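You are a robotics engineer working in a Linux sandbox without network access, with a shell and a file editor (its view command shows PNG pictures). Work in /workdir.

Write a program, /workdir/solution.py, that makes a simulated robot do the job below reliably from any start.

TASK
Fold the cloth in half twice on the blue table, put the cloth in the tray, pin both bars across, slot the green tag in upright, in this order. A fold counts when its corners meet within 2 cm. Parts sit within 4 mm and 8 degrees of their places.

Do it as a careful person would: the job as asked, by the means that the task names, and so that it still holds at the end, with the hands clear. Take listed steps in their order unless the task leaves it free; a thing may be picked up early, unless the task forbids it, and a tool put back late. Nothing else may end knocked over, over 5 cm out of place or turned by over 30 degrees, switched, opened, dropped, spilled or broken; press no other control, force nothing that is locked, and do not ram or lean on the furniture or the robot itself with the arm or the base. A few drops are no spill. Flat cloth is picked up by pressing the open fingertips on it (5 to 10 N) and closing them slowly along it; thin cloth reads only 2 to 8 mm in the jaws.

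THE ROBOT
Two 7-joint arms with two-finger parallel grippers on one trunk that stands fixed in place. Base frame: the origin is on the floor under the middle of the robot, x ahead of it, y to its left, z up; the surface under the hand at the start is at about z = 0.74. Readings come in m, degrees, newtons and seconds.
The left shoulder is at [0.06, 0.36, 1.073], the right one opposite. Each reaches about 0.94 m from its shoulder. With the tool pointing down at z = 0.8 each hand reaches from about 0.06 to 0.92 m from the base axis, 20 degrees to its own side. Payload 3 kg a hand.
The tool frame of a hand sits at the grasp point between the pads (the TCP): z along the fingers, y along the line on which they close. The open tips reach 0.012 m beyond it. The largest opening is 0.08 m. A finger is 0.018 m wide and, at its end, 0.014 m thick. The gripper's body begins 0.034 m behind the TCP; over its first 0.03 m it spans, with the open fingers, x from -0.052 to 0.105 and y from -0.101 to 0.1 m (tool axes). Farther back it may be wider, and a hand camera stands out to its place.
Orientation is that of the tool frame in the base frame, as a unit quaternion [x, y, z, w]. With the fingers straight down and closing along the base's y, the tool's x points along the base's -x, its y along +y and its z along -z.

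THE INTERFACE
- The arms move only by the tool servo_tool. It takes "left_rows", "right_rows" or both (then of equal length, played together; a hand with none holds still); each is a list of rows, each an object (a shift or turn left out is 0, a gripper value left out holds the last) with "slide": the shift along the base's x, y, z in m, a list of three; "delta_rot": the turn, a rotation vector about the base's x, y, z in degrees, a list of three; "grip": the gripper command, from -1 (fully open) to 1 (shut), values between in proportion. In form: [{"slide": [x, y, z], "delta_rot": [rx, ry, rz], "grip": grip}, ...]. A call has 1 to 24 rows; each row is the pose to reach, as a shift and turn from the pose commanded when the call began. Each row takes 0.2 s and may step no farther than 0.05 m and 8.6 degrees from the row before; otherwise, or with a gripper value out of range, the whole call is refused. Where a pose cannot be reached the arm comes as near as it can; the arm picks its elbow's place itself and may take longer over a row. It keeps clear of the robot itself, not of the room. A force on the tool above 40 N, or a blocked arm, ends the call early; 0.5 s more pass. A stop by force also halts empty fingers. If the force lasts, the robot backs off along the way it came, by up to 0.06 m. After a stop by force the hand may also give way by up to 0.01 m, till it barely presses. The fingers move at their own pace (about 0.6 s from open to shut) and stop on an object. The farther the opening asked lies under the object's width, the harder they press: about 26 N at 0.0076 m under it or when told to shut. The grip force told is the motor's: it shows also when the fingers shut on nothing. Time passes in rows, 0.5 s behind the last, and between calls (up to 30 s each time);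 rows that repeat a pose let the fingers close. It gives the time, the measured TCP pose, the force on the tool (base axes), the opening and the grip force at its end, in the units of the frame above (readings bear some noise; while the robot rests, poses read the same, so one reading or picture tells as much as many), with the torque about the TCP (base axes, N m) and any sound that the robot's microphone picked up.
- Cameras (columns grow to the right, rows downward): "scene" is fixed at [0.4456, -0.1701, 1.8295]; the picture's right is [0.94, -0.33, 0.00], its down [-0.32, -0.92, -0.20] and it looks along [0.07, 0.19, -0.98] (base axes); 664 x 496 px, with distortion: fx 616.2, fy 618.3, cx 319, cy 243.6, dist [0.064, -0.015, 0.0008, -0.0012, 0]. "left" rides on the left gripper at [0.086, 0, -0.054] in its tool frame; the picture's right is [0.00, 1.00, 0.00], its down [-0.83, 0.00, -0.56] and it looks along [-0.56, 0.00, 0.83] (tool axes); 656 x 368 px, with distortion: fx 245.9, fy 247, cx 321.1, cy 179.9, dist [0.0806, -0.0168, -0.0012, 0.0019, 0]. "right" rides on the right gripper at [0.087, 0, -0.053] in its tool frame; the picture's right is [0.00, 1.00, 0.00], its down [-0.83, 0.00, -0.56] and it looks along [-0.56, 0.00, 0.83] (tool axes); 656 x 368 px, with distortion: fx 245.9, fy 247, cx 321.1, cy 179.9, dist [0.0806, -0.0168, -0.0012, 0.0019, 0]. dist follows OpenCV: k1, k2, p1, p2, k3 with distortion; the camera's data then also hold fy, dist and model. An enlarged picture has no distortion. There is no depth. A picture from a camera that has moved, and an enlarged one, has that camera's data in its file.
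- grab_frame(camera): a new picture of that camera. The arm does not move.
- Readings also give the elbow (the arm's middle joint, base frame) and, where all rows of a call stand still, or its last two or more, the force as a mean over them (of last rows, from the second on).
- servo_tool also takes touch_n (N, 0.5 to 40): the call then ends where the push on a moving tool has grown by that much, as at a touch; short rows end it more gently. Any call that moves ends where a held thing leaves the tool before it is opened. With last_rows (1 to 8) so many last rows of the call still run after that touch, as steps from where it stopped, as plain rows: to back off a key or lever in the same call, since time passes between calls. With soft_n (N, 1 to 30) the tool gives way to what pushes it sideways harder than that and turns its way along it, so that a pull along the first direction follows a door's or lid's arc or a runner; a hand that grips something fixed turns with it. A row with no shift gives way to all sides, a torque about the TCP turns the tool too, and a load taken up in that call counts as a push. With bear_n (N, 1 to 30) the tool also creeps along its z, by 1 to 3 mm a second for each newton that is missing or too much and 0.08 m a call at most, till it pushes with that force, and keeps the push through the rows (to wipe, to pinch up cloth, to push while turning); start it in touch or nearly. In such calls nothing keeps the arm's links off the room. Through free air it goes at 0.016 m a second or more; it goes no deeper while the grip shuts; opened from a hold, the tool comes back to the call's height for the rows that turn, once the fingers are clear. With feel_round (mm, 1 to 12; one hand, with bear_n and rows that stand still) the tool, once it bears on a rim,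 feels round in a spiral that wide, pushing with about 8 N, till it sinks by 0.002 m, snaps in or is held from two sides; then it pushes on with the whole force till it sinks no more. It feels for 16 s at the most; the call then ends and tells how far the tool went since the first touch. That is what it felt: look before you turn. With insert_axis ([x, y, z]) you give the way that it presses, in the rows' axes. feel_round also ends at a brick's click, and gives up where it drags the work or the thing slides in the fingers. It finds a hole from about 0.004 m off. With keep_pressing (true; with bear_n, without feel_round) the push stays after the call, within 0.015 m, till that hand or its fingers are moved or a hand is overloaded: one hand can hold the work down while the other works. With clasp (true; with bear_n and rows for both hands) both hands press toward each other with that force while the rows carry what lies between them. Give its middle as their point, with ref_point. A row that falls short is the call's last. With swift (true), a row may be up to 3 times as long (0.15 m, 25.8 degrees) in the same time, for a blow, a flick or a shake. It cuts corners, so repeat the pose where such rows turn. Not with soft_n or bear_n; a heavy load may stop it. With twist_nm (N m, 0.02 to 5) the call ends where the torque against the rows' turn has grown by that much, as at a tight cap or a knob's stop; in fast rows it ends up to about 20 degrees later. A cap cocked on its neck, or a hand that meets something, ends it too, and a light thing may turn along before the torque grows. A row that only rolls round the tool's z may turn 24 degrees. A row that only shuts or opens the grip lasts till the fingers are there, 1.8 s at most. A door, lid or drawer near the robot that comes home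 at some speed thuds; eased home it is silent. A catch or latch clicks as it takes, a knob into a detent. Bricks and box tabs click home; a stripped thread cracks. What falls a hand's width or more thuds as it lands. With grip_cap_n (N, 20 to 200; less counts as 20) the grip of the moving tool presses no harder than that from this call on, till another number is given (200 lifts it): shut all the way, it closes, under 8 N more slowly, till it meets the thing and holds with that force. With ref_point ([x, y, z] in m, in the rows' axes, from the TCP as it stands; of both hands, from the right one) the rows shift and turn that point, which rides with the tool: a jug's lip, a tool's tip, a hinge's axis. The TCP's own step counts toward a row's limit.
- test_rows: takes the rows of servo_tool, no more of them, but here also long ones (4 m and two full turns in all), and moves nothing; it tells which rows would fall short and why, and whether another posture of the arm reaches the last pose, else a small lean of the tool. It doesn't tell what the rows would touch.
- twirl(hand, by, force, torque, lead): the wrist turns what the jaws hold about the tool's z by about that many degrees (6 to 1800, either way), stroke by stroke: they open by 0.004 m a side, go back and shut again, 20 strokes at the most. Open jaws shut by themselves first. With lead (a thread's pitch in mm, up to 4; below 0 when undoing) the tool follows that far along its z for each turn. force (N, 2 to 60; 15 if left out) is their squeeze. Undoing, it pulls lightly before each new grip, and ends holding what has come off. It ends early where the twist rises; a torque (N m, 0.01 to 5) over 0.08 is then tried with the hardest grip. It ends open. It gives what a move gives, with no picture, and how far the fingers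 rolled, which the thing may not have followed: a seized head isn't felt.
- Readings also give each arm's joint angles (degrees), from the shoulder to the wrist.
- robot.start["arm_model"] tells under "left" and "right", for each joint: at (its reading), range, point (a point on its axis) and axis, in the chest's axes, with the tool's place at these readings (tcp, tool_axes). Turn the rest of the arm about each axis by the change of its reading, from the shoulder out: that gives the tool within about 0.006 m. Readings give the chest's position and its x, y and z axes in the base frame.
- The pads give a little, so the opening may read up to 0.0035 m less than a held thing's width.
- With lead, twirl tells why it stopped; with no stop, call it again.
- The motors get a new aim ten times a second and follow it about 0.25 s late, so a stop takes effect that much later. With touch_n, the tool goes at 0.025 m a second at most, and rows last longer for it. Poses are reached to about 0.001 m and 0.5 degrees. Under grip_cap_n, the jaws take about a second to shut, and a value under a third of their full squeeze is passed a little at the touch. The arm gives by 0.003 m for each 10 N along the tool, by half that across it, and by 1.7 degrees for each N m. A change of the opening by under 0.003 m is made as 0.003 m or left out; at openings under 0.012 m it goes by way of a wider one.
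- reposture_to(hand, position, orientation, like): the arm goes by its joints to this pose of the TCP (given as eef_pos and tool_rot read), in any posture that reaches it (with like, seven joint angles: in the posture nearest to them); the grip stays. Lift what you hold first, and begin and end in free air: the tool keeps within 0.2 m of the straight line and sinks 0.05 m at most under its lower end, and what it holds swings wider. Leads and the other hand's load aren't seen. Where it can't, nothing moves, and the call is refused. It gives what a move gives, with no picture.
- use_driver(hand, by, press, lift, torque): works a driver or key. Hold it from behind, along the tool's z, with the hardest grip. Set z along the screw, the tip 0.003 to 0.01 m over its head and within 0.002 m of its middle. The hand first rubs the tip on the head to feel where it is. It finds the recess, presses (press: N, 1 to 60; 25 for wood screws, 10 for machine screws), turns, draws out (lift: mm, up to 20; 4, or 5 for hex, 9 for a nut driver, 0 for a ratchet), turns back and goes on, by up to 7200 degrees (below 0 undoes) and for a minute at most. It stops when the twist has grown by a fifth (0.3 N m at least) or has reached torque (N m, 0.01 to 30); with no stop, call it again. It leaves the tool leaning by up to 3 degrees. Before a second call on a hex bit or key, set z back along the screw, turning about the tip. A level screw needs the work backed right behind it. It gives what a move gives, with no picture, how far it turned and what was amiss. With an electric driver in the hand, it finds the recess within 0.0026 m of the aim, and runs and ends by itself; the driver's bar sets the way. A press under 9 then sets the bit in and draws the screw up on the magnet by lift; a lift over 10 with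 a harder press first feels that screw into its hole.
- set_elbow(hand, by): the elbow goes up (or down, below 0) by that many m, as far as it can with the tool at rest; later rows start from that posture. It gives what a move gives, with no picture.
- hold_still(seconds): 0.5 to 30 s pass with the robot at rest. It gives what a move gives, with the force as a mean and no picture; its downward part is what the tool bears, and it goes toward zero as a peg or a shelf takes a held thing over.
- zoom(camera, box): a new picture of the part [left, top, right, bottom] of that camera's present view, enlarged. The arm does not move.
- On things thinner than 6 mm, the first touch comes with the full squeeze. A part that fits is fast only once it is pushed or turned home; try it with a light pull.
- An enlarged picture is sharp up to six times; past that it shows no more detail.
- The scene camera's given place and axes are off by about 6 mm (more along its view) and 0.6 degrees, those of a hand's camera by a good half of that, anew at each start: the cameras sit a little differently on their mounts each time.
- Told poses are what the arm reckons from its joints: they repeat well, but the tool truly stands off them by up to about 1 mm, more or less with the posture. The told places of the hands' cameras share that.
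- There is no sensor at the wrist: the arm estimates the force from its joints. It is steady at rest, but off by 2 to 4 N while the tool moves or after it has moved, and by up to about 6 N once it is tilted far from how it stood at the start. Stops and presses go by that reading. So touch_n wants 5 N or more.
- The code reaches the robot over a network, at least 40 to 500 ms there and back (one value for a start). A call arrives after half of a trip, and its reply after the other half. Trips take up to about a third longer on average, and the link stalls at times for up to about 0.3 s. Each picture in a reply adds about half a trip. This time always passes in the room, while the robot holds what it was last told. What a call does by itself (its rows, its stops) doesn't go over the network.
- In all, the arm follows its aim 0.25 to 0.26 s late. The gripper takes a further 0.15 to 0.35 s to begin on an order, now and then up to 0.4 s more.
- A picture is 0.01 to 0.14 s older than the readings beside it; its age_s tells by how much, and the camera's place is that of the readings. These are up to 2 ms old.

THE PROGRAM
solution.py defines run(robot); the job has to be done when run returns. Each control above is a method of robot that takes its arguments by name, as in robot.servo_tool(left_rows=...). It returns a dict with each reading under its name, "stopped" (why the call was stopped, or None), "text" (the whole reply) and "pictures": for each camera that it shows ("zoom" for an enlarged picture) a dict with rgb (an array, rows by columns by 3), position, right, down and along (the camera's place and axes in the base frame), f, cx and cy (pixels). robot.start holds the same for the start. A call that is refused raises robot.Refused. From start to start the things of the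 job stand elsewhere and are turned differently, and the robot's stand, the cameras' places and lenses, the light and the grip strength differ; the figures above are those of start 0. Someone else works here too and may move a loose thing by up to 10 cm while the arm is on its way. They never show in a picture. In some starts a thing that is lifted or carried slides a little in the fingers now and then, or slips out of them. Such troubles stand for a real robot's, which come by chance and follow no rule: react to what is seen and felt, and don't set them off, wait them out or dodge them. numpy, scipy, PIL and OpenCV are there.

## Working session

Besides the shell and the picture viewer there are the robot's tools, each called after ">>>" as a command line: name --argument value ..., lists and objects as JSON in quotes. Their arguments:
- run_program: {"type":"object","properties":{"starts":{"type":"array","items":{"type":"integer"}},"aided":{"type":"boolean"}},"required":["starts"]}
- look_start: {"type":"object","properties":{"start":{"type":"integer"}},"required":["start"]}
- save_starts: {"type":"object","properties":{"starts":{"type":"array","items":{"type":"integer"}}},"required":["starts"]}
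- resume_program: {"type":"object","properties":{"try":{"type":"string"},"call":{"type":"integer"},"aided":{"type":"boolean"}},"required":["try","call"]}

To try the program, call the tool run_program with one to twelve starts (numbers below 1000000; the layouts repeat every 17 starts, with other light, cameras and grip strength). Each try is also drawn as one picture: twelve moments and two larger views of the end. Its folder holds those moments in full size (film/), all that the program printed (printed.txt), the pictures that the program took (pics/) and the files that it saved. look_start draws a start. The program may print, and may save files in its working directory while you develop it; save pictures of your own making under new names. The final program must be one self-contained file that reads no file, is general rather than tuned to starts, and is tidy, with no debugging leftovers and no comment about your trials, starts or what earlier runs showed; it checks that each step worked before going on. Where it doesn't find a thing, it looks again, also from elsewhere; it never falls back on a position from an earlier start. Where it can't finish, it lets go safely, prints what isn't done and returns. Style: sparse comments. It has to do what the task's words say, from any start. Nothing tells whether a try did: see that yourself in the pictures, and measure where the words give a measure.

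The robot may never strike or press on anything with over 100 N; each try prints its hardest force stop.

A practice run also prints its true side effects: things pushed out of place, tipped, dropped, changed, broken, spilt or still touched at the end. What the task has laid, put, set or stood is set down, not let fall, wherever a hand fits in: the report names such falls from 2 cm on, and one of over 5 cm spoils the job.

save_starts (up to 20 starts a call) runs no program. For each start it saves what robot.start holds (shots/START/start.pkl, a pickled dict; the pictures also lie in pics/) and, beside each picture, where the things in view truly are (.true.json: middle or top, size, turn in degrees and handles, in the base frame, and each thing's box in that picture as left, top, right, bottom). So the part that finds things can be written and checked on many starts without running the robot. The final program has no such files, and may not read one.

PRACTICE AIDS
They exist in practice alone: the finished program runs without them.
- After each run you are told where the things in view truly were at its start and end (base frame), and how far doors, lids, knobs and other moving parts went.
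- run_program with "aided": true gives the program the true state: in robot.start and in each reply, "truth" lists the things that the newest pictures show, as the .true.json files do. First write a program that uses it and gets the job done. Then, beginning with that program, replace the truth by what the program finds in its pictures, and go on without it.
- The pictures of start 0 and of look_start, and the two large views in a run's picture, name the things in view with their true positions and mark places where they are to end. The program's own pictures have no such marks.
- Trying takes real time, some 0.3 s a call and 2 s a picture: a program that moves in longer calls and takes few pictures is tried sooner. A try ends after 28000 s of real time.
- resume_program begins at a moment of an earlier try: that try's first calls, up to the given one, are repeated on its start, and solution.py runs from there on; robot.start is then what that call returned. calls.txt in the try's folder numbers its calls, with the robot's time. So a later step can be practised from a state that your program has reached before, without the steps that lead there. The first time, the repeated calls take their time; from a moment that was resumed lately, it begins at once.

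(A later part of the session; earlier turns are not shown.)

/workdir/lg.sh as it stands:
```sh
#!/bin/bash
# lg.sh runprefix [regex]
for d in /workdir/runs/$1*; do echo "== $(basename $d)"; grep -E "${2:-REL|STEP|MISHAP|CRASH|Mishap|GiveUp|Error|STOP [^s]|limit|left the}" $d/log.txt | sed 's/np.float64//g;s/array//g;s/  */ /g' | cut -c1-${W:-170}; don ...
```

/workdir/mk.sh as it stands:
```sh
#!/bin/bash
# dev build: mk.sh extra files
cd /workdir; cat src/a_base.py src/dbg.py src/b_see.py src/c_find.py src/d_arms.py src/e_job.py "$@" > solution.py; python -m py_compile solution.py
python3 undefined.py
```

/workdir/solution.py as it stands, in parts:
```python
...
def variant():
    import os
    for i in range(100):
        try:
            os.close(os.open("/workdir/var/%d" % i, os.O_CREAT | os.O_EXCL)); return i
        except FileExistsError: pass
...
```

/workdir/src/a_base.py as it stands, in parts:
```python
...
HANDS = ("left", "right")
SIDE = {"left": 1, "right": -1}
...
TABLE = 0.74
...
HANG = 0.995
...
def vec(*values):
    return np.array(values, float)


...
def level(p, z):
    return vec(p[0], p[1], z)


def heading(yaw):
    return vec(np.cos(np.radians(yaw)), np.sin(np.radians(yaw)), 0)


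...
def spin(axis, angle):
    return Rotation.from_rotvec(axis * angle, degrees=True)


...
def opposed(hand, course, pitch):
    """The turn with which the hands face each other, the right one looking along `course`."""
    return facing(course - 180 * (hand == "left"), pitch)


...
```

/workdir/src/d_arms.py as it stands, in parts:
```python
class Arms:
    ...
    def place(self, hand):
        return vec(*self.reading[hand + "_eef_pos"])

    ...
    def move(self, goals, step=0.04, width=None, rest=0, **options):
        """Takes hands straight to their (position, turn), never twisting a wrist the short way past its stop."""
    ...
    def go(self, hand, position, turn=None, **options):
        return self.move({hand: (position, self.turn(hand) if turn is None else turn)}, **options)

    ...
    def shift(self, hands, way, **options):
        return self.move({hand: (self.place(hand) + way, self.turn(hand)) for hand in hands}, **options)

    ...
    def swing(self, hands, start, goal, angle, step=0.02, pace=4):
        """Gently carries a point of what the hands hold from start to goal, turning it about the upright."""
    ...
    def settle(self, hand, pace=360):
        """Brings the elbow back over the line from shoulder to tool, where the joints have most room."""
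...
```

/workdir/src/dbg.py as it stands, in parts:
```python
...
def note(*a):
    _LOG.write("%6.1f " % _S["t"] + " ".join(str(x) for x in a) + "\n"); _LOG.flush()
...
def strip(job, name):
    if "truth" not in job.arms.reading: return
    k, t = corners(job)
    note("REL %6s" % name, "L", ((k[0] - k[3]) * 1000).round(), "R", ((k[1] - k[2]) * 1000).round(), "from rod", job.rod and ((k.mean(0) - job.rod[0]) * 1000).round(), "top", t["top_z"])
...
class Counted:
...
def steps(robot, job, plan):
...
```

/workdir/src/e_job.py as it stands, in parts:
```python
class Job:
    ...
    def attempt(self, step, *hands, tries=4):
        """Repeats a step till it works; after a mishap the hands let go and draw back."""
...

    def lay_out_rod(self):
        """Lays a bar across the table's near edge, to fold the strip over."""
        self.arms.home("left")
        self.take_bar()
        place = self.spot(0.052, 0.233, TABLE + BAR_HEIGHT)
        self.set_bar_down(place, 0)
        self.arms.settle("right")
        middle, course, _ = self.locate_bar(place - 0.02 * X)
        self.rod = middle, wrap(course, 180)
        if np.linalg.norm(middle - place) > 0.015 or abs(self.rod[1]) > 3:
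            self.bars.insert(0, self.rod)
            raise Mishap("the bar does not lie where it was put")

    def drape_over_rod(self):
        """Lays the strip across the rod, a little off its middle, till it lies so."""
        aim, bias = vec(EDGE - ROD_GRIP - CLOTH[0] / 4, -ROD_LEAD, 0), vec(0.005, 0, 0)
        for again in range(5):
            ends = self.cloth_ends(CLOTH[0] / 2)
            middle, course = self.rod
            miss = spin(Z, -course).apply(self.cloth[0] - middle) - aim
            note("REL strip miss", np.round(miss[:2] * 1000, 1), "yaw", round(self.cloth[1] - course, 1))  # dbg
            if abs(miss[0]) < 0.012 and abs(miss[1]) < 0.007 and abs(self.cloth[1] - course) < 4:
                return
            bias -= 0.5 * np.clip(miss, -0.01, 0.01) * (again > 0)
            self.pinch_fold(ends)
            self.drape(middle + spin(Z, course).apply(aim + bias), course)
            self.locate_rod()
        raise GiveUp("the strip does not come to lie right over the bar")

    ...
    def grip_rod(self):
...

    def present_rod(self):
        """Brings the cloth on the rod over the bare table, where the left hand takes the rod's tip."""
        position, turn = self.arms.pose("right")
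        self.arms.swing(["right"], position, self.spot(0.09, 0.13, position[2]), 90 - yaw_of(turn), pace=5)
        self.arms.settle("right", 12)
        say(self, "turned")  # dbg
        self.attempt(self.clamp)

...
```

>>> run_program --starts '[17,18,20,21,23,24,27,34]' --aided true

```text
start 17: the program ran to its end; ended at 164 s after 90 calls; force stops 0; side effects: none; picture: runs/107_start17/film.png
truly, at the start (base frame, m): cloth middle [0.53, -0.129, 0.741], its own corners [[0.395, 0.058, 0.741], [0.396, -0.302, 0.742], [0.656, -0.311, 0.741], [0.655, 0.049, 0.741]], 100% lying open; blue table top [0.649, 0.315, 0.74], turned -90.0 degrees; tray top [0.545, 0.215, 0.744], turned -90.0 degrees; keeper bar middle [0.703, -0.179, 0.748], turned -86.0 degrees; keeper bar middle [0.805, -0.166, 0.748], turned -99.0 degrees; green tag middle [0.705, 0.03, 0.78], turned -90.0 degrees; tray middle [0.539, 0.215, 0.767], turned -90.0 degrees; leaflet middle [0.843, 0.325, 0.873], turned -90.0 degrees; red tag middle [0.765, 0.03, 0.78], turned -90.0 degrees; swatch pad middle [0.6, 0.415, 0.752], turned -180.0 degrees; label roll middle [0.898, -0.28, 0.76], turned 90.0 degrees; label roll middle [0.89, -0.205, 0.76], turned 90.0 degrees
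truly, at the end (base frame, m): cloth middle [0.59, -0.126, 0.745], its own corners [[0.623, 0.072, 0.741], [0.621, -0.28, 0.741], [0.627, -0.31, 0.741], [0.613, 0.013, 0.754]], 48% lying open; blue table top [0.649, 0.315, 0.74], turned -90.0 degrees; tray top [0.545, 0.215, 0.744], turned -90.0 degrees; keeper bar middle [0.401, -0.114, 0.748], turned -180.0 degrees; keeper bar middle [0.805, -0.166, 0.748], turned -99.0 degrees; green tag middle [0.705, 0.03, 0.78], turned -90.0 degrees; binding roll middle [0.46, 0.415, 0.756], turned 90.0 degrees; brown mailer right front ear middle [0.428, 0.582, 0.741], turned to -0.0 degrees (shut 90.0, open 0.0); brown mailer right inner wall middle [0.52, 0.514, 0.741], turned to 0.0 degrees (shut 90.0, open 0.0); brown mailer right wall top middle [0.52, 0.545, 0.741], turned to 0.0 degrees (shut 90.0, open 0.0); brown mailer right outer wall middle [0.52, 0.578, 0.741], turned to 0.0 degrees (shut 90.0, open 0.0); swatch pad middle [0.6, 0.415, 0.752], turned -180.0 degrees; brown mailer right back ear middle [0.612, 0.582, 0.741], turned to 0.0 degrees (shut 90.0, open 0.0); brown mailer middle [0.52, 0.71, 0.741], turned -90.0 degrees; red tag middle [0.765, 0.03, 0.78], turned -90.0 degrees; brown mailer back wall middle [0.613, 0.71, 0.741], turned to -0.0 degrees (shut 90.0, open 0.0)
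truly, parts that move: brown mailer right front ear turns from 90 (shut) to 0 (open) degrees: -0 at the start, -0 to -0 on the way, -0 at the end; brown mailer right inner wall turns from 90 (shut) to 0 (open) degrees: 0 at the start, 0 to 0 on the way, 0 at the end; brown mailer right wall top turns from 90 (shut) to 0 (open) degrees: 0 at the start, 0 to 0 on the way, 0 at the end; brown mailer right outer wall turns from 90 (shut) to 0 (open) degrees: 0 at the start, 0 to 0 on the way, 0 at the end; brown mailer right back ear turns from 90 (shut) to 0 (open) degrees: 0 at the start, 0 to 0 on the way, 0 at the end; brown mailer back wall turns from 90 (shut) to 0 (open) degrees: -0 at the start, -0 to -0 on the way, -0 at the end; brown mailer right lid wing turns from 90 (shut) to 0 (open) degrees: 0 at the start, 0 to 0 on the way, 0 at the end

start 18: the program ran to its end; ended at 209 s after 101 calls; force stops 0; side effects: none; picture: runs/107_start18/film.png
truly, at the start (base frame, m): cloth middle [0.53, -0.129, 0.741], its own corners [[0.395, 0.058, 0.741], [0.396, -0.302, 0.742], [0.656, -0.311, 0.741], [0.655, 0.049, 0.741]], 100% lying open; blue table top [0.649, 0.315, 0.74], turned -90.0 degrees; tray top [0.545, 0.215, 0.744], turned -90.0 degrees; keeper bar middle [0.702, -0.175, 0.748], turned -90.0 degrees; keeper bar middle [0.801, -0.191, 0.748], turned -79.0 degrees; green tag middle [0.705, 0.03, 0.78], turned -90.0 degrees; tray middle [0.539, 0.215, 0.767], turned -90.0 degrees; binding roll middle [0.46, 0.415, 0.756], turned 90.0 degrees; swatch pad middle [0.6, 0.415, 0.752], turned -180.0 degrees; brown mailer right inner wall middle [0.52, 0.514, 0.741], turned to 0.0 degrees (shut 90.0, open 0.0); red tag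 middle [0.765, 0.03, 0.78], turned -90.0 degrees; leaflet middle [0.843, 0.325, 0.873], turned -90.0 degrees; label roll middle [0.898, -0.28, 0.76], turned 90.0 degrees; brown mailer right wall top middle [0.52, 0.545, 0.741], turned to 0.0 degrees (shut 90.0, open 0.0); label roll middle [0.89, -0.205, 0.76], turned 90.0 degrees; brown mailer right outer wall middle [0.52, 0.578, 0.741], turned to 0.0 degrees (shut 90.0, open 0.0)
truly, at the end (base frame, m): cloth middle [0.58, -0.134, 0.742], its own corners [[0.635, 0.058, 0.741], [0.648, -0.302, 0.741], [0.624, -0.318, 0.741], [0.638, 0.04, 0.742]], 53% lying open; blue table top [0.649, 0.315, 0.74], turned -90.0 degrees; tray top [0.545, 0.215, 0.744], turned -90.0 degrees; keeper bar middle [0.399, -0.114, 0.748], turned -180.0 degrees; keeper bar middle [0.801, -0.191, 0.748], turned -79.0 degrees; green tag middle [0.705, 0.03, 0.78], turned -90.0 degrees; binding roll middle [0.46, 0.415, 0.756], turned 90.0 degrees; brown mailer right inner wall middle [0.52, 0.514, 0.741], turned to 0.0 degrees (shut 90.0, open 0.0); brown mailer right wall top middle [0.52, 0.545, 0.741], turned to 0.0 degrees (shut 90.0, open 0.0); brown mailer right outer wall middle [0.52, 0.578, 0.741], turned to 0.0 degrees (shut 90.0, open 0.0); swatch pad middle [0.6, 0.415, 0.752], turned -180.0 degrees; brown mailer right back ear middle [0.612, 0.582, 0.741], turned to 0.0 degrees (shut 90.0, open 0.0); red tag middle [0.765, 0.03, 0.78], turned -90.0 degrees; brown mailer right lid wing middle [0.706, 0.597, 0.741], turned to 0.0 degrees (shut 90.0, open 0.0); tray middle [0.539, 0.215, 0.767], turned -90.0 degrees
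truly, parts that move: brown mailer right inner wall turns from 90 (shut) to 0 (open) degrees: 0 at the start, 0 to 0 on the way, 0 at the end; brown mailer right wall top turns from 90 (shut) to 0 (open) degrees: 0 at the start, 0 to 0 on the way, 0 at the end; brown mailer right outer wall turns from 90 (shut) to 0 (open) degrees: 0 at the start, 0 to 0 on the way, 0 at the end; brown mailer right front ear turns from 90 (shut) to 0 (open) degrees: -0 at the start, -0 to -0 on the way, -0 at the end; brown mailer right back ear turns from 90 (shut) to 0 (open) degrees: 0 at the start, 0 to 0 on the way, 0 at the end; brown mailer back wall turns from 90 (shut) to 0 (open) degrees: -0 at the start, -0 to -0 on the way, -0 at the end; brown mailer right lid wing turns from 90 (shut) to 0 (open) degrees: 0 at the start, 0 to 0 on the way, 0 at the end

start 20: the program ran to its end; ended at 251 s after 116 calls; force stops 0; side effects: ks bar is still touched; ticking is still touched; picture: runs/107_start20/film.png
truly, at the start (base frame, m): cloth middle [0.554, -0.097, 0.741], its own corners [[0.432, 0.098, 0.741], [0.409, -0.261, 0.742], [0.667, -0.287, 0.741], [0.691, 0.072, 0.741]], 100% lying open; blue table top [0.699, 0.365, 0.74], turned -90.0 degrees; tray top [0.595, 0.265, 0.744], turned -90.0 degrees; keeper bar middle [0.845, -0.051, 0.748], turned 90.0 degrees; keeper bar middle [0.786, -0.096, 0.748], turned -88.0 degrees; green tag middle [0.755, 0.08, 0.78], turned -90.0 degrees; tray middle [0.589, 0.265, 0.767], turned -90.0 degrees; binding roll middle [0.51, 0.465, 0.756], turned 90.0 degrees
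truly, at the end (base frame, m): cloth middle [0.486, -0.035, 0.92], its own corners [[0.459, 0.036, 0.844], [0.494, 0.021, 0.819], [0.501, 0.031, 0.829], [0.463, 0.004, 0.848]], 10% lying open; blue table top [0.699, 0.365, 0.74], turned -90.0 degrees; tray top [0.595, 0.265, 0.744], turned -90.0 degrees; keeper bar middle [0.845, -0.051, 0.748], turned 90.0 degrees; keeper bar middle [0.486, -0.082, 0.987], turned -90.0 degrees; green tag middle [0.755, 0.08, 0.78], turned -90.0 degrees; tray middle [0.589, 0.265, 0.767], turned -90.0 degrees; red tag middle [0.815, 0.08, 0.78], turned -90.0 degrees
truly, parts that move: brown mailer right front ear turns from 90 (shut) to 0 (open) degrees: -0 at the start, -0 to -0 on the way, -0 at the end; brown mailer right inner wall turns from 90 (shut) to 0 (open) degrees: 0 at the start, 0 to 0 on the way, 0 at the end; brown mailer right wall top turns from 90 (shut) to 0 (open) degrees: 0 at the start, 0 to 0 on the way, 0 at the end; brown mailer right outer wall turns from 90 (shut) to 0 (open) degrees: 0 at the start, 0 to 0 on the way, 0 at the end; brown mailer front wall turns from 90 (shut) to 0 (open) degrees: 0 at the start, 0 to 0 on the way, 0 at the end; brown mailer right back ear turns from 90 (shut) to 0 (open) degrees: 0 at the start, 0 to 0 on the way, 0 at the end

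start 21: the program ran to its end; ended at 191 s after 103 calls; force stops 0; side effects: none; picture: runs/107_start21/film.png
truly, at the start (base frame, m): cloth middle [0.523, -0.036, 0.741], its own corners [[0.398, 0.158, 0.741], [0.38, -0.202, 0.742], [0.639, -0.224, 0.741], [0.657, 0.135, 0.741]], 100% lying open; blue table top [0.649, 0.415, 0.74], turned -90.0 degrees; tray top [0.545, 0.315, 0.744], turned -90.0 degrees; keeper bar middle [0.705, -0.045, 0.748], turned -92.0 degrees; keeper bar middle [0.76, -0.064, 0.748], turned -92.0 degrees; green tag middle [0.705, 0.13, 0.78], turned -90.0 degrees; tray middle [0.539, 0.315, 0.767], turned -90.0 degrees; red tag middle [0.765, 0.13, 0.78], turned -90.0 degrees; binding roll middle [0.46, 0.515, 0.756], turned 90.0 degrees; swatch pad middle [0.6, 0.515, 0.752], turned -180.0 degrees; leaflet middle [0.843, 0.425, 0.873], turned -90.0 degrees
truly, at the end (base frame, m): cloth middle [0.578, -0.035, 0.743], its own corners [[0.633, 0.151, 0.741], [0.627, -0.206, 0.741], [0.638, -0.215, 0.742], [0.639, 0.14, 0.742]], 52% lying open; blue table top [0.649, 0.415, 0.74], turned -90.0 degrees; tray top [0.545, 0.315, 0.744], turned -90.0 degrees; keeper bar middle [0.401, -0.014, 0.748], turned -179.0 degrees; keeper bar middle [0.76, -0.064, 0.748], turned -92.0 degrees; green tag middle [0.705, 0.13, 0.78], turned -90.0 degrees; binding roll middle [0.46, 0.515, 0.756], turned 90.0 degrees; brown mailer right inner wall middle [0.52, 0.614, 0.741], turned to 0.0 degrees (shut 90.0, open 0.0); swatch pad middle [0.6, 0.515, 0.752], turned -180.0 degrees; brown mailer right wall top middle [0.52, 0.645, 0.741], turned to 0.0 degrees (shut 90.0, open 0.0); brown mailer right front ear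 middle [0.428, 0.682, 0.741], turned to -0.0 degrees (shut 90.0, open 0.0); brown mailer right outer wall middle [0.52, 0.678, 0.741], turned to 0.0 degrees (shut 90.0, open 0.0); tray middle [0.539, 0.315, 0.767], turned -90.0 degrees; red tag middle [0.765, 0.13, 0.78], turned -90.0 degrees
truly, parts that move: brown mailer right inner wall turns from 90 (shut) to 0 (open) degrees: 0 at the start, 0 to 0 on the way, 0 at the end; brown mailer right wall top turns from 90 (shut) to 0 (open) degrees: 0 at the start, 0 to 0 on the way, 0 at the end; brown mailer right front ear turns from 90 (shut) to 0 (open) degrees: -0 at the start, -0 to -0 on the way, -0 at the end; brown mailer right outer wall turns from 90 (shut) to 0 (open) degrees: 0 at the start, 0 to 0 on the way, 0 at the end; brown mailer right back ear turns from 90 (shut) to 0 (open) degrees: 0 at the start, 0 to 0 on the way, 0 at the end

start 23: the program ran to its end; ended at 230 s after 121 calls; force stops 0; side effects: ks bar is still touched; ticking is still touched; picture: runs/107_start23/film.png
truly, at the start (base frame, m): cloth middle [0.506, -0.116, 0.741], its own corners [[0.37, 0.07, 0.741], [0.373, -0.29, 0.742], [0.633, -0.297, 0.741], [0.63, 0.062, 0.741]], 100% lying open; blue table top [0.649, 0.315, 0.74], turned -90.0 degrees; tray top [0.545, 0.215, 0.744], turned -90.0 degrees; keeper bar middle [0.694, -0.161, 0.748], turned -91.0 degrees; keeper bar middle [0.815, -0.198, 0.748], turned -94.0 degrees; green tag middle [0.705, 0.03, 0.78], turned -90.0 degrees; tray middle [0.539, 0.215, 0.767], turned -90.0 degrees; swatch pad middle [0.6, 0.415, 0.752], turned -180.0 degrees; binding roll middle [0.46, 0.415, 0.756], turned 90.0 degrees; leaflet middle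 [0.843, 0.325, 0.873], turned -90.0 degrees; red tag middle [0.765, 0.03, 0.78], turned -90.0 degrees; brown mailer right inner wall middle [0.52, 0.514, 0.741], turned to 0.0 degrees (shut 90.0, open 0.0); label roll middle [0.898, -0.28, 0.76], turned 90.0 degrees; label roll middle [0.89, -0.205, 0.76], turned 90.0 degrees; brown mailer right wall top middle [0.52, 0.545, 0.741], turned to 0.0 degrees (shut 90.0, open 0.0); label roll middle [0.898, -0.13, 0.76], turned 90.0 degrees
truly, at the end (base frame, m): cloth middle [0.44, -0.078, 0.917], its own corners [[0.416, -0.021, 0.857], [0.453, -0.026, 0.804], [0.468, -0.014, 0.8], [0.412, -0.021, 0.871]], 10% lying open; blue table top [0.649, 0.315, 0.74], turned -90.0 degrees; tray top [0.545, 0.215, 0.744], turned -90.0 degrees; keeper bar middle [0.44, -0.135, 0.986], turned -90.0 degrees; keeper bar middle [0.815, -0.198, 0.748], turned -94.0 degrees; green tag middle [0.705, 0.03, 0.78], turned -90.0 degrees; tray middle [0.539, 0.215, 0.767], turned -90.0 degrees; red tag middle [0.765, 0.03, 0.78], turned -90.0 degrees
truly, parts that move: brown mailer right inner wall turns from 90 (shut) to 0 (open) degrees: 0 at the start, 0 to 0 on the way, 0 at the end; brown mailer right wall top turns from 90 (shut) to 0 (open) degrees: 0 at the start, 0 to 0 on the way, 0 at the end; brown mailer right front ear turns from 90 (shut) to 0 (open) degrees: -0 at the start, -0 to -0 on the way, -0 at the end; brown mailer right outer wall turns from 90 (shut) to 0 (open) degrees: 0 at the start, 0 to 0 on the way, 0 at the end; brown mailer right back ear turns from 90 (shut) to 0 (open) degrees: 0 at the start, 0 to 0 on the way, 0 at the end; brown mailer front wall turns from 90 (shut) to 0 (open) degrees: 0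 at the start, 0 to 0 on the way, 0 at the end; brown mailer back wall turns from 90 (shut) to 0 (open) degrees: -0 at the start, -0 to -0 on the way, -0 at the end

start 24: the program ran to its end; ended at 203 s after 102 calls; force stops 0; side effects: ks bar is still touched; ticking is still touched; picture: runs/107_start24/film.png
truly, at the start (base frame, m): cloth middle [0.512, -0.065, 0.741], its own corners [[0.366, 0.113, 0.741], [0.389, -0.246, 0.742], [0.649, -0.238, 0.741], [0.626, 0.12, 0.741]], 100% lying open; blue table top [0.649, 0.365, 0.74], turned -90.0 degrees; tray top [0.545, 0.265, 0.744], turned -90.0 degrees; keeper bar middle [0.821, -0.1, 0.748], turned -89.0 degrees; keeper bar middle [0.696, -0.148, 0.748], turned -88.0 degrees; green tag middle [0.705, 0.08, 0.78], turned -90.0 degrees; tray middle [0.539, 0.265, 0.767], turned -90.0 degrees; binding roll middle [0.46, 0.465, 0.756], turned 90.0 degrees; swatch pad middle [0.6, 0.465, 0.752], turned -180.0 degrees; leaflet middle [0.843, 0.375, 0.873], turned -90.0 degrees; brown mailer right inner wall middle [0.52, 0.564, 0.741], turned to 0.0 degrees (shut 90.0, open 0.0); red tag middle [0.765, 0.08, 0.78], turned -90.0 degrees; brown mailer right wall top middle [0.52, 0.595, 0.741], turned to 0.0 degrees (shut 90.0, open 0.0)
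truly, at the end (base frame, m): cloth middle [0.445, -0.03, 0.916], its own corners [[0.421, 0.029, 0.856], [0.446, 0.018, 0.801], [0.453, 0.029, 0.799], [0.415, 0.028, 0.867]], 10% lying open; blue table top [0.649, 0.365, 0.74], turned -90.0 degrees; tray top [0.545, 0.265, 0.744], turned -90.0 degrees; keeper bar middle [0.821, -0.1, 0.748], turned -89.0 degrees; keeper bar middle [0.442, -0.086, 0.986], turned -90.0 degrees; green tag middle [0.705, 0.08, 0.78], turned -90.0 degrees; tray middle [0.539, 0.265, 0.767], turned -90.0 degrees; red tag middle [0.765, 0.08, 0.78], turned -90.0 degrees
truly, parts that move: brown mailer right inner wall turns from 90 (shut) to 0 (open) degrees: 0 at the start, 0 to 0 on the way, 0 at the end; brown mailer right wall top turns from 90 (shut) to 0 (open) degrees: 0 at the start, 0 to 0 on the way, 0 at the end; brown mailer right front ear turns from 90 (shut) to 0 (open) degrees: -0 at the start, -0 to -0 on the way, -0 at the end; brown mailer right outer wall turns from 90 (shut) to 0 (open) degrees: 0 at the start, 0 to 0 on the way, 0 at the end; brown mailer right back ear turns from 90 (shut) to 0 (open) degrees: 0 at the start, 0 to 0 on the way, 0 at the end; brown mailer front wall turns from 90 (shut) to 0 (open) degrees: 0 at the start, 0 to 0 on the way, 0 at the end

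start 27: the program ran to its end; ended at 220 s after 127 calls; force stops 0; side effects: ks bar is still touched; ticking is still touched; picture: runs/107_start27/film.png
truly, at the start (base frame, m): cloth middle [0.568, -0.076, 0.741], its own corners [[0.423, 0.103, 0.741], [0.443, -0.256, 0.742], [0.704, -0.25, 0.741], [0.684, 0.108, 0.741]], 100% lying open; blue table top [0.699, 0.365, 0.74], turned -90.0 degrees; tray top [0.595, 0.265, 0.744], turned -90.0 degrees; keeper bar middle [0.739, -0.153, 0.748], turned -88.0 degrees; keeper bar middle [0.849, -0.006, 0.748], turned -92.0 degrees; green tag middle [0.755, 0.08, 0.78], turned -90.0 degrees; tray middle [0.589, 0.265, 0.767], turned -90.0 degrees; binding roll middle [0.51, 0.465, 0.756], turned 90.0 degrees; swatch pad middle [0.65, 0.465, 0.752], turned -180.0 degrees; leaflet middle [0.893, 0.375, 0.873], turned -90.0 degrees; red tag middle [0.815, 0.08, 0.78], turned -90.0 degrees; brown mailer right inner wall middle [0.57, 0.564, 0.741], turned to 0.0 degrees (shut 90.0, open 0.0); label roll middle [0.94, -0.155, 0.76], turned 90.0 degrees; label roll middle [0.948, -0.23, 0.76], turned 90.0 degrees; brown mailer right wall top middle [0.57, 0.595, 0.741], turned to 0.0 degrees (shut 90.0, open 0.0); label roll middle [0.948, -0.08, 0.76], turned 90.0 degrees
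truly, at the end (base frame, m): cloth middle [0.486, -0.015, 0.916], its own corners [[0.451, 0.04, 0.857], [0.5, 0.033, 0.801], [0.51, 0.053, 0.801], [0.451, 0.037, 0.868]], 10% lying open; blue table top [0.699, 0.365, 0.74], turned -90.0 degrees; tray top [0.595, 0.265, 0.744], turned -90.0 degrees; keeper bar middle [0.486, -0.08, 0.985], turned -90.0 degrees; keeper bar middle [0.849, -0.006, 0.748], turned -92.0 degrees; green tag middle [0.755, 0.08, 0.78], turned -90.0 degrees; tray middle [0.589, 0.265, 0.767], turned -90.0 degrees; red tag middle [0.815, 0.08, 0.78], turned -90.0 degrees
truly, parts that move: brown mailer right inner wall turns from 90 (shut) to 0 (open) degrees: 0 at the start, 0 to 0 on the way, 0 at the end; brown mailer right wall top turns from 90 (shut) to 0 (open) degrees: 0 at the start, 0 to 0 on the way, 0 at the end; brown mailer right front ear turns from 90 (shut) to 0 (open) degrees: -0 at the start, -0 to -0 on the way, -0 at the end; brown mailer right outer wall turns from 90 (shut) to 0 (open) degrees: 0 at the start, 0 to 0 on the way, 0 at the end; brown mailer front wall turns from 90 (shut) to 0 (open) degrees: 0 at the start, 0 to 0 on the way, 0 at the end; brown mailer right back ear turns from 90 (shut) to 0 (open) degrees: 0 at the start, 0 to 0 on the way, 0 at the end

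start 34: the program ran to its end; ended at 226 s after 116 calls; force stops 0; side effects: ks bar is still touched; ticking is still touched; picture: runs/107_start34/film.png
truly, at the start (base frame, m): cloth middle [0.53, -0.129, 0.741], its own corners [[0.395, 0.058, 0.741], [0.396, -0.302, 0.742], [0.656, -0.311, 0.741], [0.655, 0.049, 0.741]], 100% lying open; blue table top [0.649, 0.315, 0.74], turned -90.0 degrees; tray top [0.545, 0.215, 0.744], turned -90.0 degrees; keeper bar middle [0.703, -0.179, 0.748], turned -86.0 degrees; keeper bar middle [0.805, -0.166, 0.748], turned -99.0 degrees; green tag middle [0.705, 0.03, 0.78], turned -90.0 degrees; tray middle [0.539, 0.215, 0.767], turned -90.0 degrees; binding roll middle [0.46, 0.415, 0.756], turned 90.0 degrees; swatch pad middle [0.6, 0.415, 0.752], turned -180.0 degrees; red tag middle [0.765, 0.03, 0.78], turned -90.0 degrees; leaflet middle [0.843, 0.325, 0.873], turned -90.0 degrees; brown mailer right inner wall middle [0.52, 0.514, 0.741], turned to 0.0 degrees (shut 90.0, open 0.0)
truly, at the end (base frame, m): cloth middle [0.443, -0.083, 0.917], its own corners [[0.409, -0.024, 0.859], [0.456, -0.033, 0.802], [0.467, -0.027, 0.793], [0.41, -0.021, 0.877]], 10% lying open; blue table top [0.649, 0.315, 0.74], turned -90.0 degrees; tray top [0.545, 0.215, 0.744], turned -90.0 degrees; keeper bar middle [0.44, -0.136, 0.987], turned -90.0 degrees; keeper bar middle [0.805, -0.166, 0.748], turned -99.0 degrees; green tag middle [0.705, 0.03, 0.78], turned -90.0 degrees; tray middle [0.539, 0.215, 0.767], turned -90.0 degrees; red tag middle [0.765, 0.03, 0.78], turned -90.0 degrees
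truly, parts that move: brown mailer right inner wall turns from 90 (shut) to 0 (open) degrees: 0 at the start, 0 to 0 on the way, 0 at the end; brown mailer right front ear turns from 90 (shut) to 0 (open) degrees: -0 at the start, -0 to -0 on the way, -0 at the end; brown mailer right wall top turns from 90 (shut) to 0 (open) degrees: 0 at the start, 0 to 0 on the way, 0 at the end; brown mailer right outer wall turns from 90 (shut) to 0 (open) degrees: 0 at the start, 0 to 0 on the way, 0 at the end; brown mailer right back ear turns from 90 (shut) to 0 (open) degrees: 0 at the start, 0 to 0 on the way, 0 at the end; brown mailer back wall turns from 90 (shut) to 0 (open) degrees: -0 at the start, -0 to -0 on the way, -0 at the end
```

```bash
cd /workdir; W=120 ./lg.sh 107 "VARIANT|draped|REL C |MISHAP|CRASH|REL sag" | cut -c1-110
```

```text
== 107_start17
 0.0 REL VARIANT (3, 7.5, 7.5)
 68.8 REL draped L [ 12. 59. -13.] R [-6. 30. 0.] from rod None top 0.779
 164.3 CRASH on_rod | self.attempt(self.lift_strip, *HANDS) | ~~~~~~~~~~~~^^^^^^^^^^^^^^^^^^^^^^^^^ | File "so
== 107_start18
 0.0 REL VARIANT (7, 0, 7.5)
 58.6 MISHAP fold_lengthwise the cloth is not in both hands
 104.9 REL draped L [-5. 17. -1.] R [23. 16. 0.] from rod None top 0.769
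 208.8 CRASH on_rod | self.attempt(self.lift_strip, *HANDS) | ~~~~~~~~~~~~^^^^^^^^^^^^^^^^^^^^^^^^^ | File "so
== 107_start20
 0.0 REL VARIANT (7, 7.5, 0)
 61.4 MISHAP fold_lengthwise the cloth is not in both hands
 102.9 REL draped L [55. -5. -1.] R [-7. -7. -1.] from rod None top 0.773
 180.0 REL draped L [ 38. 31. -20.] R [-5. -7. -1.] from rod [102. -20. -10.] top 0.778
 236.9 REL sag -1.0
 250.5 REL C x -23 -26 8 15 | u 171 203 188 197 | L 147 151 176 166 | GAP 50 top 1.007 p24
== 107_start21
 0.0 REL VARIANT (3, 0, 7.5)
 61.0 MISHAP fold_lengthwise the cloth is not in both hands
 102.5 REL draped L [-6. 12. -1.] R [-13. 7. -1.] from rod None top 0.764
 190.4 CRASH on_rod | self.attempt(self.lift_strip, *HANDS) | ~~~~~~~~~~~~^^^^^^^^^^^^^^^^^^^^^^^^^ | File "so
== 107_start23
 0.0 REL VARIANT (3, 3, 3)
 70.7 REL draped L [-2. 7. -1.] R [-2. 6. -1.] from rod None top 0.756
 135.9 REL draped L [ 2. 10. -2.] R [-1. 7. -1.] from rod [111. -20. -14.] top 0.771
 171.9 MISHAP lift_strip stopped in row 4 (right hand): the held thing left the tool; the commanded pose is no
 219.0 REL sag -1.5
 229.2 REL C x -29 -25 13 27 | u 197 197 192 204 | L 123 137 190 194 | GAP 91 top 1.005 p26
== 107_start24
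 0.0 REL VARIANT (7, 3, 3)
 72.2 REL draped L [-1. 5. -1.] R [-3. 4. -2.] from rod None top 0.756
 137.9 REL draped L [ 1. 8. -2.] R [-2. 4. -2.] from rod [111. -21. -14.] top 0.771
 191.5 REL sag -1.0
 203.0 REL C x -27 -21 5 11 | u 198 199 188 199 | L 127 138 193 195 | GAP 78 top 1.004 p22
== 107_start27
 0.0 REL VARIANT (3, 5, 5)
 67.3 REL draped L [-2. 8. -1.] R [-2. 7. -1.] from rod None top 0.757
 125.7 REL draped L [ 2. 9. -2.] R [-2. 8. -1.] from rod [111. -23. -14.] top 0.771
 163.6 MISHAP lift_strip stopped in row 7 (right hand): the held thing left the tool; the commanded pose is no
 207.6 REL sag 29.0
 209.6 REL sag 2.0
 219.9 REL C x -37 -37 13 23 | u 203 207 200 220 | L 126 137 193 193 | GAP 92 top 1.004 p29
== 107_start34
 0.0 REL VARIANT (7, 5, 5)
 54.0 MISHAP fold_lengthwise the cloth is not in both hands
 94.1 REL draped L [-3. 5. -1.] R [-22. 4. 0.] from rod None top 0.763
 164.2 REL draped L [ 1. 14. -2.] R [-2. 9. -1.] from rod [111. -21. -14.] top 0.771
 214.4 REL sag -0.5
 225.9 REL C x -28 -30 17 28 | u 200 197 188 194 | L 118 136 192 202 | GAP 101 top 1.007 p24
```

```bash
cd /workdir; cp src_bak9/*.py src/; cat > dev/x2.py <<'E'


def variant():
    import os
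    for i in range(100):
        try:
            os.close(os.open("/workdir/var/%d" % i, os.O_CREAT | os.O_EXCL)); return i
        except FileExistsError: pass
def run(robot):
    V = [(0.008, 3, 0.085, -0.02), (0.012, 3, 0.085, -0.02), (0.008, 0, 0.085, -0.02), (0.008, 3, 0.085, 0.03)]
    v = V[variant() % len(V)]
    robot = Counted(robot); job = Job(robot); arms = job.arms
    note("REL VARIANT", v)
    A = lambda n, *h: (n, lambda: job.attempt(getattr(job, n), *h, tries=7))
    P = lambda n: (n, getattr(job, n))
    def slide():
        d, f, y, x = v
        middle, yaw = job.cloth
        arms.move({h: (level(middle + spin(Z, yaw).apply(vec(x, SIDE[h] * y, 0)), TABLE + 0.035), opposed(h, yaw + 90, 5)) for h in HANDS}, width=0.02, step=0.02)
        for h in HANDS:
            arms.shift([h], -0.026 * Z, step=0.003, touch_n=5)
        strip(job, "touched")
        if f: arms.shift(HANDS, -d * heading(yaw), step=0.002, rest=2, bear_n=f)
        else:
            arms.shift(HANDS, 0.0015 * Z); arms.shift(HANDS, -d * heading(yaw), step=0.002, rest=2)
        strip(job, "dragged")
        arms.shift(HANDS, 0.08 * Z, step=0.02)
        strip(job, "left")
    def lift():
        job.grip_rod(); arms.go("right", level(arms.place("right"), HANG), step=0.012)
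        arms.swing(["right"], np.zeros(3), 0.12 * X, 0); arms.settle("right", 12)
    try:
        steps(robot, job, [P("prepare"), A("fold_lengthwise", *HANDS), A("lay_out_rod", "right"), P("drape_over_rod"), ("slide", slide), ("lift", lift), P("present_rod")])
    except Exception:
        import traceback; note("CRASH", traceback.format_exc()[-500:].replace("\n", " | "))
E
rm -f var/*; ./mk.sh dev/x2.py
```

```text
undefined: {}
unknown attrs: set()
```

>>> run_program --starts '[17,20,21,24]' --aided true

```text
start 17: the program ran to its end; ended at 159 s after 89 calls; force stops 1, the hardest at 90 N; side effects: ticking is still touched; picture: runs/108_start17/film.png
truly, at the start (base frame, m): cloth middle [0.53, -0.129, 0.741], its own corners [[0.395, 0.058, 0.741], [0.396, -0.302, 0.742], [0.656, -0.311, 0.741], [0.655, 0.049, 0.741]], 100% lying open; blue table top [0.649, 0.315, 0.74], turned -90.0 degrees; tray top [0.545, 0.215, 0.744], turned -90.0 degrees; keeper bar middle [0.703, -0.179, 0.748], turned -86.0 degrees; keeper bar middle [0.805, -0.166, 0.748], turned -99.0 degrees; green tag middle [0.705, 0.03, 0.78], turned -90.0 degrees; tray middle [0.539, 0.215, 0.767], turned -90.0 degrees; leaflet middle [0.843, 0.325, 0.873], turned -90.0 degrees; red tag middle [0.765, 0.03, 0.78], turned -90.0 degrees; swatch pad middle [0.6, 0.415, 0.752], turned -180.0 degrees; label roll middle [0.898, -0.28, 0.76], turned 90.0 degrees; label roll middle [0.89, -0.205, 0.76], turned 90.0 degrees
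truly, at the end (base frame, m): cloth middle [0.589, -0.123, 0.743], its own corners [[0.636, 0.061, 0.741], [0.645, -0.298, 0.741], [0.648, -0.298, 0.744], [0.631, 0.056, 0.743]], 48% lying open; blue table top [0.649, 0.315, 0.74], turned -90.0 degrees; tray top [0.545, 0.215, 0.744], turned -90.0 degrees; keeper bar middle [0.682, -0.176, 0.75], turned -139.0 degrees; keeper bar middle [0.397, -0.114, 0.748], turned -180.0 degrees; green tag middle [0.705, 0.03, 0.78], turned -90.0 degrees; tray middle [0.539, 0.215, 0.767], turned -90.0 degrees; red tag middle [0.765, 0.03, 0.78], turned -90.0 degrees; label roll middle [0.89, -0.205, 0.76], turned 90.0 degrees; label roll middle [0.898, -0.28, 0.76], turned 90.0 degrees; label roll middle [0.89, -0.055, 0.76], turned 90.0 degrees; label roll middle [0.898, -0.13, 0.76], turned 90.0 degrees; binding roll middle [0.46, 0.415, 0.756], turned 90.0 degrees; swatch pad middle [0.6, 0.415, 0.752], turned -180.0 degrees; leaflet middle [0.843, 0.325, 0.873], turned -90.0 degrees
truly, parts that move: brown mailer right front ear turns from 90 (shut) to 0 (open) degrees: -0 at the start, -0 to -0 on the way, -0 at the end; brown mailer right inner wall turns from 90 (shut) to 0 (open) degrees: 0 at the start, 0 to 0 on the way, 0 at the end; brown mailer right wall top turns from 90 (shut) to 0 (open) degrees: 0 at the start, 0 to 0 on the way, 0 at the end; brown mailer right outer wall turns from 90 (shut) to 0 (open) degrees: 0 at the start, 0 to 0 on the way, 0 at the end; brown mailer right back ear turns from 90 (shut) to 0 (open) degrees: 0 at the start, 0 to 0 on the way, 0 at the end; brown mailer back wall turns from 90 (shut) to 0 (open) degrees: -0 at the start, -0 to -0 on the way, -0 at the end; brown mailer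 right lid wing turns from 90 (shut) to 0 (open) degrees: 0 at the start, 0 to 0 on the way, 0 at the end

start 20: the program ran to its end; ended at 242 s after 114 calls; force stops 0; side effects: ks bar is still touched; ticking is still touched; picture: runs/108_start20/film.png
truly, at the start (base frame, m): cloth middle [0.554, -0.097, 0.741], its own corners [[0.432, 0.098, 0.741], [0.409, -0.261, 0.742], [0.667, -0.287, 0.741], [0.691, 0.072, 0.741]], 100% lying open; blue table top [0.699, 0.365, 0.74], turned -90.0 degrees; tray top [0.595, 0.265, 0.744], turned -90.0 degrees; keeper bar middle [0.845, -0.051, 0.748], turned 90.0 degrees; keeper bar middle [0.786, -0.096, 0.748], turned -88.0 degrees; green tag middle [0.755, 0.08, 0.78], turned -90.0 degrees; tray middle [0.589, 0.265, 0.767], turned -90.0 degrees; binding roll middle [0.51, 0.465, 0.756], turned 90.0 degrees
truly, at the end (base frame, m): cloth middle [0.494, -0.042, 0.916], its own corners [[0.477, 0.019, 0.842], [0.506, -0.009, 0.805], [0.514, 0.001, 0.8], [0.464, 0.033, 0.862]], 11% lying open; blue table top [0.699, 0.365, 0.74], turned -90.0 degrees; tray top [0.595, 0.265, 0.744], turned -90.0 degrees; keeper bar middle [0.845, -0.051, 0.748], turned 90.0 degrees; keeper bar middle [0.491, -0.085, 0.987], turned -90.0 degrees; green tag middle [0.755, 0.08, 0.78], turned -90.0 degrees; tray middle [0.589, 0.265, 0.767], turned -90.0 degrees; red tag middle [0.815, 0.08, 0.78], turned -90.0 degrees
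truly, parts that move: brown mailer right front ear turns from 90 (shut) to 0 (open) degrees: -0 at the start, -0 to -0 on the way, -0 at the end; brown mailer right inner wall turns from 90 (shut) to 0 (open) degrees: 0 at the start, 0 to 0 on the way, 0 at the end; brown mailer right wall top turns from 90 (shut) to 0 (open) degrees: 0 at the start, 0 to 0 on the way, 0 at the end; brown mailer right outer wall turns from 90 (shut) to 0 (open) degrees: 0 at the start, 0 to 0 on the way, 0 at the end; brown mailer front wall turns from 90 (shut) to 0 (open) degrees: 0 at the start, 0 to 0 on the way, 0 at the end; brown mailer right back ear turns from 90 (shut) to 0 (open) degrees: 0 at the start, 0 to 0 on the way, 0 at the end

start 21: the program ran to its end; ended at 218 s after 112 calls; force stops 0; side effects: ks bar is still touched; ticking is still touched; picture: runs/108_start21/film.png
truly, at the start (base frame, m): cloth middle [0.523, -0.036, 0.741], its own corners [[0.398, 0.158, 0.741], [0.38, -0.202, 0.742], [0.639, -0.224, 0.741], [0.657, 0.135, 0.741]], 100% lying open; blue table top [0.649, 0.415, 0.74], turned -90.0 degrees; tray top [0.545, 0.315, 0.744], turned -90.0 degrees; keeper bar middle [0.705, -0.045, 0.748], turned -92.0 degrees; keeper bar middle [0.76, -0.064, 0.748], turned -92.0 degrees; green tag middle [0.705, 0.13, 0.78], turned -90.0 degrees; tray middle [0.539, 0.315, 0.767], turned -90.0 degrees; red tag middle [0.765, 0.13, 0.78], turned -90.0 degrees; binding roll middle [0.46, 0.515, 0.756], turned 90.0 degrees; swatch pad middle [0.6, 0.515, 0.752], turned -180.0 degrees; leaflet middle [0.843, 0.425, 0.873], turned -90.0 degrees
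truly, at the end (base frame, m): cloth middle [0.442, 0.005, 0.916], its own corners [[0.423, 0.074, 0.859], [0.455, 0.064, 0.802], [0.46, 0.067, 0.805], [0.416, 0.056, 0.865]], 9% lying open; blue table top [0.649, 0.415, 0.74], turned -90.0 degrees; tray top [0.545, 0.315, 0.744], turned -90.0 degrees; keeper bar middle [0.439, -0.036, 0.986], turned -90.0 degrees; keeper bar middle [0.76, -0.064, 0.748], turned -92.0 degrees; green tag middle [0.705, 0.13, 0.78], turned -90.0 degrees; tray middle [0.539, 0.315, 0.767], turned -90.0 degrees; red tag middle [0.765, 0.13, 0.78], turned -90.0 degrees
truly, parts that move: brown mailer right inner wall turns from 90 (shut) to 0 (open) degrees: 0 at the start, 0 to 0 on the way, 0 at the end; brown mailer right wall top turns from 90 (shut) to 0 (open) degrees: 0 at the start, 0 to 0 on the way, 0 at the end; brown mailer right front ear turns from 90 (shut) to 0 (open) degrees: -0 at the start, -0 to -0 on the way, -0 at the end; brown mailer right outer wall turns from 90 (shut) to 0 (open) degrees: 0 at the start, 0 to 0 on the way, 0 at the end; brown mailer right back ear turns from 90 (shut) to 0 (open) degrees: 0 at the start, 0 to 0 on the way, 0 at the end

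start 24: the program ran to its end; ended at 221 s after 111 calls; force stops 0; side effects: ks bar is still touched; ticking is still touched; picture: runs/108_start24/film.png
truly, at the start (base frame, m): cloth middle [0.512, -0.065, 0.741], its own corners [[0.366, 0.113, 0.741], [0.389, -0.246, 0.742], [0.649, -0.238, 0.741], [0.626, 0.12, 0.741]], 100% lying open; blue table top [0.649, 0.365, 0.74], turned -90.0 degrees; tray top [0.545, 0.265, 0.744], turned -90.0 degrees; keeper bar middle [0.821, -0.1, 0.748], turned -89.0 degrees; keeper bar middle [0.696, -0.148, 0.748], turned -88.0 degrees; green tag middle [0.705, 0.08, 0.78], turned -90.0 degrees; tray middle [0.539, 0.265, 0.767], turned -90.0 degrees; binding roll middle [0.46, 0.465, 0.756], turned 90.0 degrees; swatch pad middle [0.6, 0.465, 0.752], turned -180.0 degrees; leaflet middle [0.843, 0.375, 0.873], turned -90.0 degrees; brown mailer right inner wall middle [0.52, 0.564, 0.741], turned to 0.0 degrees (shut 90.0, open 0.0); red tag middle [0.765, 0.08, 0.78], turned -90.0 degrees; brown mailer right wall top middle [0.52, 0.595, 0.741], turned to 0.0 degrees (shut 90.0, open 0.0)
truly, at the end (base frame, m): cloth middle [0.441, -0.036, 0.916], its own corners [[0.421, 0.029, 0.859], [0.45, 0.021, 0.803], [0.454, 0.025, 0.801], [0.42, 0.016, 0.868]], 8% lying open; blue table top [0.649, 0.365, 0.74], turned -90.0 degrees; tray top [0.545, 0.265, 0.744], turned -90.0 degrees; keeper bar middle [0.821, -0.1, 0.748], turned -89.0 degrees; keeper bar middle [0.439, -0.086, 0.987], turned -89.0 degrees; green tag middle [0.705, 0.08, 0.78], turned -90.0 degrees; tray middle [0.539, 0.265, 0.767], turned -90.0 degrees; red tag middle [0.765, 0.08, 0.78], turned -90.0 degrees
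truly, parts that move: brown mailer right inner wall turns from 90 (shut) to 0 (open) degrees: 0 at the start, 0 to 0 on the way, 0 at the end; brown mailer right wall top turns from 90 (shut) to 0 (open) degrees: 0 at the start, 0 to 0 on the way, 0 at the end; brown mailer right front ear turns from 90 (shut) to 0 (open) degrees: -0 at the start, -0 to -0 on the way, -0 at the end; brown mailer right outer wall turns from 90 (shut) to 0 (open) degrees: 0 at the start, 0 to 0 on the way, 0 at the end; brown mailer right back ear turns from 90 (shut) to 0 (open) degrees: 0 at the start, 0 to 0 on the way, 0 at the end; brown mailer front wall turns from 90 (shut) to 0 (open) degrees: 0 at the start, 0 to 0 on the way, 0 at the end
```

```bash
cd /workdir; W=120 ./lg.sh 108 "VARIANT|draped|touched|dragged|REL +left|REL C |MISHAP|CRASH|REL sag|STEP slide" | cut -c1-110
```

```text
== 108_start17
 0.0 REL VARIANT (0.008, 3, 0.085, 0.03)
 71.5 REL draped L [-1. 5. -2.] R [-5. 3. -2.] from rod None top 0.756
 93.6 MISHAP lay_out_rod stopped in row 9 (right hand): the held thing left the tool; the commanded pose is no
 110.4 MISHAP lay_out_rod the bar was missed
 159.3 CRASH ^^^^^^^^^^^^^^^^ | File "solution.py", line 748, in grip | self.play({hand: [(*self.pose(hand), w
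== 108_start20
 0.0 REL VARIANT (0.008, 3, 0.085, -0.02)
 79.4 REL draped L [-1. 4. -1.] R [-6. 4. -2.] from rod None top 0.756
 150.8 REL draped L [ 0. 8. -2.] R [-2. 3. -2.] from rod [111. -27. -14.] top 0.771
 168.2 STEP slide call 81
 178.1 REL touched L [ 1. 7. -2.] R [-1. 4. -2.] from rod [107. -26. -14.] top 0.772
 180.3 REL dragged L [ 1. 8. -2.] R [-2. 4. -2.] from rod [100. -25. -14.] top 0.772
 182.1 REL left L [ 1. 8. -2.] R [-1. 3. -2.] from rod [ 99. -26. -14.] top 0.773
 228.9 REL sag 2.0
 241.8 REL C x -28 -16 15 22 | u 203 189 162 172 | L 134 154 191 196 | GAP 86 top 1.004 p23
== 108_start21
 0.0 REL VARIANT (0.012, 3, 0.085, -0.02)
 76.8 REL draped L [ 0. 4. -2.] R [-6. 3. -2.] from rod None top 0.756
 145.9 REL draped L [24. 0. -1.] R [-1. -3. -1.] from rod [108. -23. -14.] top 0.761
 157.8 STEP slide call 80
 166.1 REL touched L [24. 1. -1.] R [-2. -3. -1.] from rod [106. -22. -14.] top 0.763
 168.5 REL dragged L [24. 0. -1.] R [-2. -2. -1.] from rod [ 94. -22. -14.] top 0.763
 169.9 REL left L [24. 0. -1.] R [-2. -2. -1.] from rod [ 94. -22. -14.] top 0.763
 208.0 REL sag -2.0
 218.2 REL C x -23 -14 17 21 | u 175 193 183 185 | L 130 136 192 190 | GAP 75 top 1.007 p22
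== 108_start24
 0.0 REL VARIANT (0.008, 0, 0.085, -0.02)
 74.1 REL draped L [ 0. 5. -2.] R [-4. 4. -2.] from rod None top 0.756
 142.4 REL draped L [ 1. 9. -2.] R [-2. 4. -1.] from rod [111. -27. -14.] top 0.771
 155.4 STEP slide call 79
 164.6 REL touched L [ 0. 9. -2.] R [-2. 4. -1.] from rod [106. -21. -14.] top 0.773
 167.5 REL dragged L [ 6. 9. -2.] R [-2. 3. -1.] from rod [104. -21. -14.] top 0.772
 169.0 REL left L [ 6. 10. -2.] R [-2. 4. -1.] from rod [104. -21. -14.] top 0.773
 209.0 REL sag -3.0
 221.0 REL C x -20 -19 11 15 | u 186 198 191 195 | L 127 136 192 194 | GAP 76 top 1.005 p22
```

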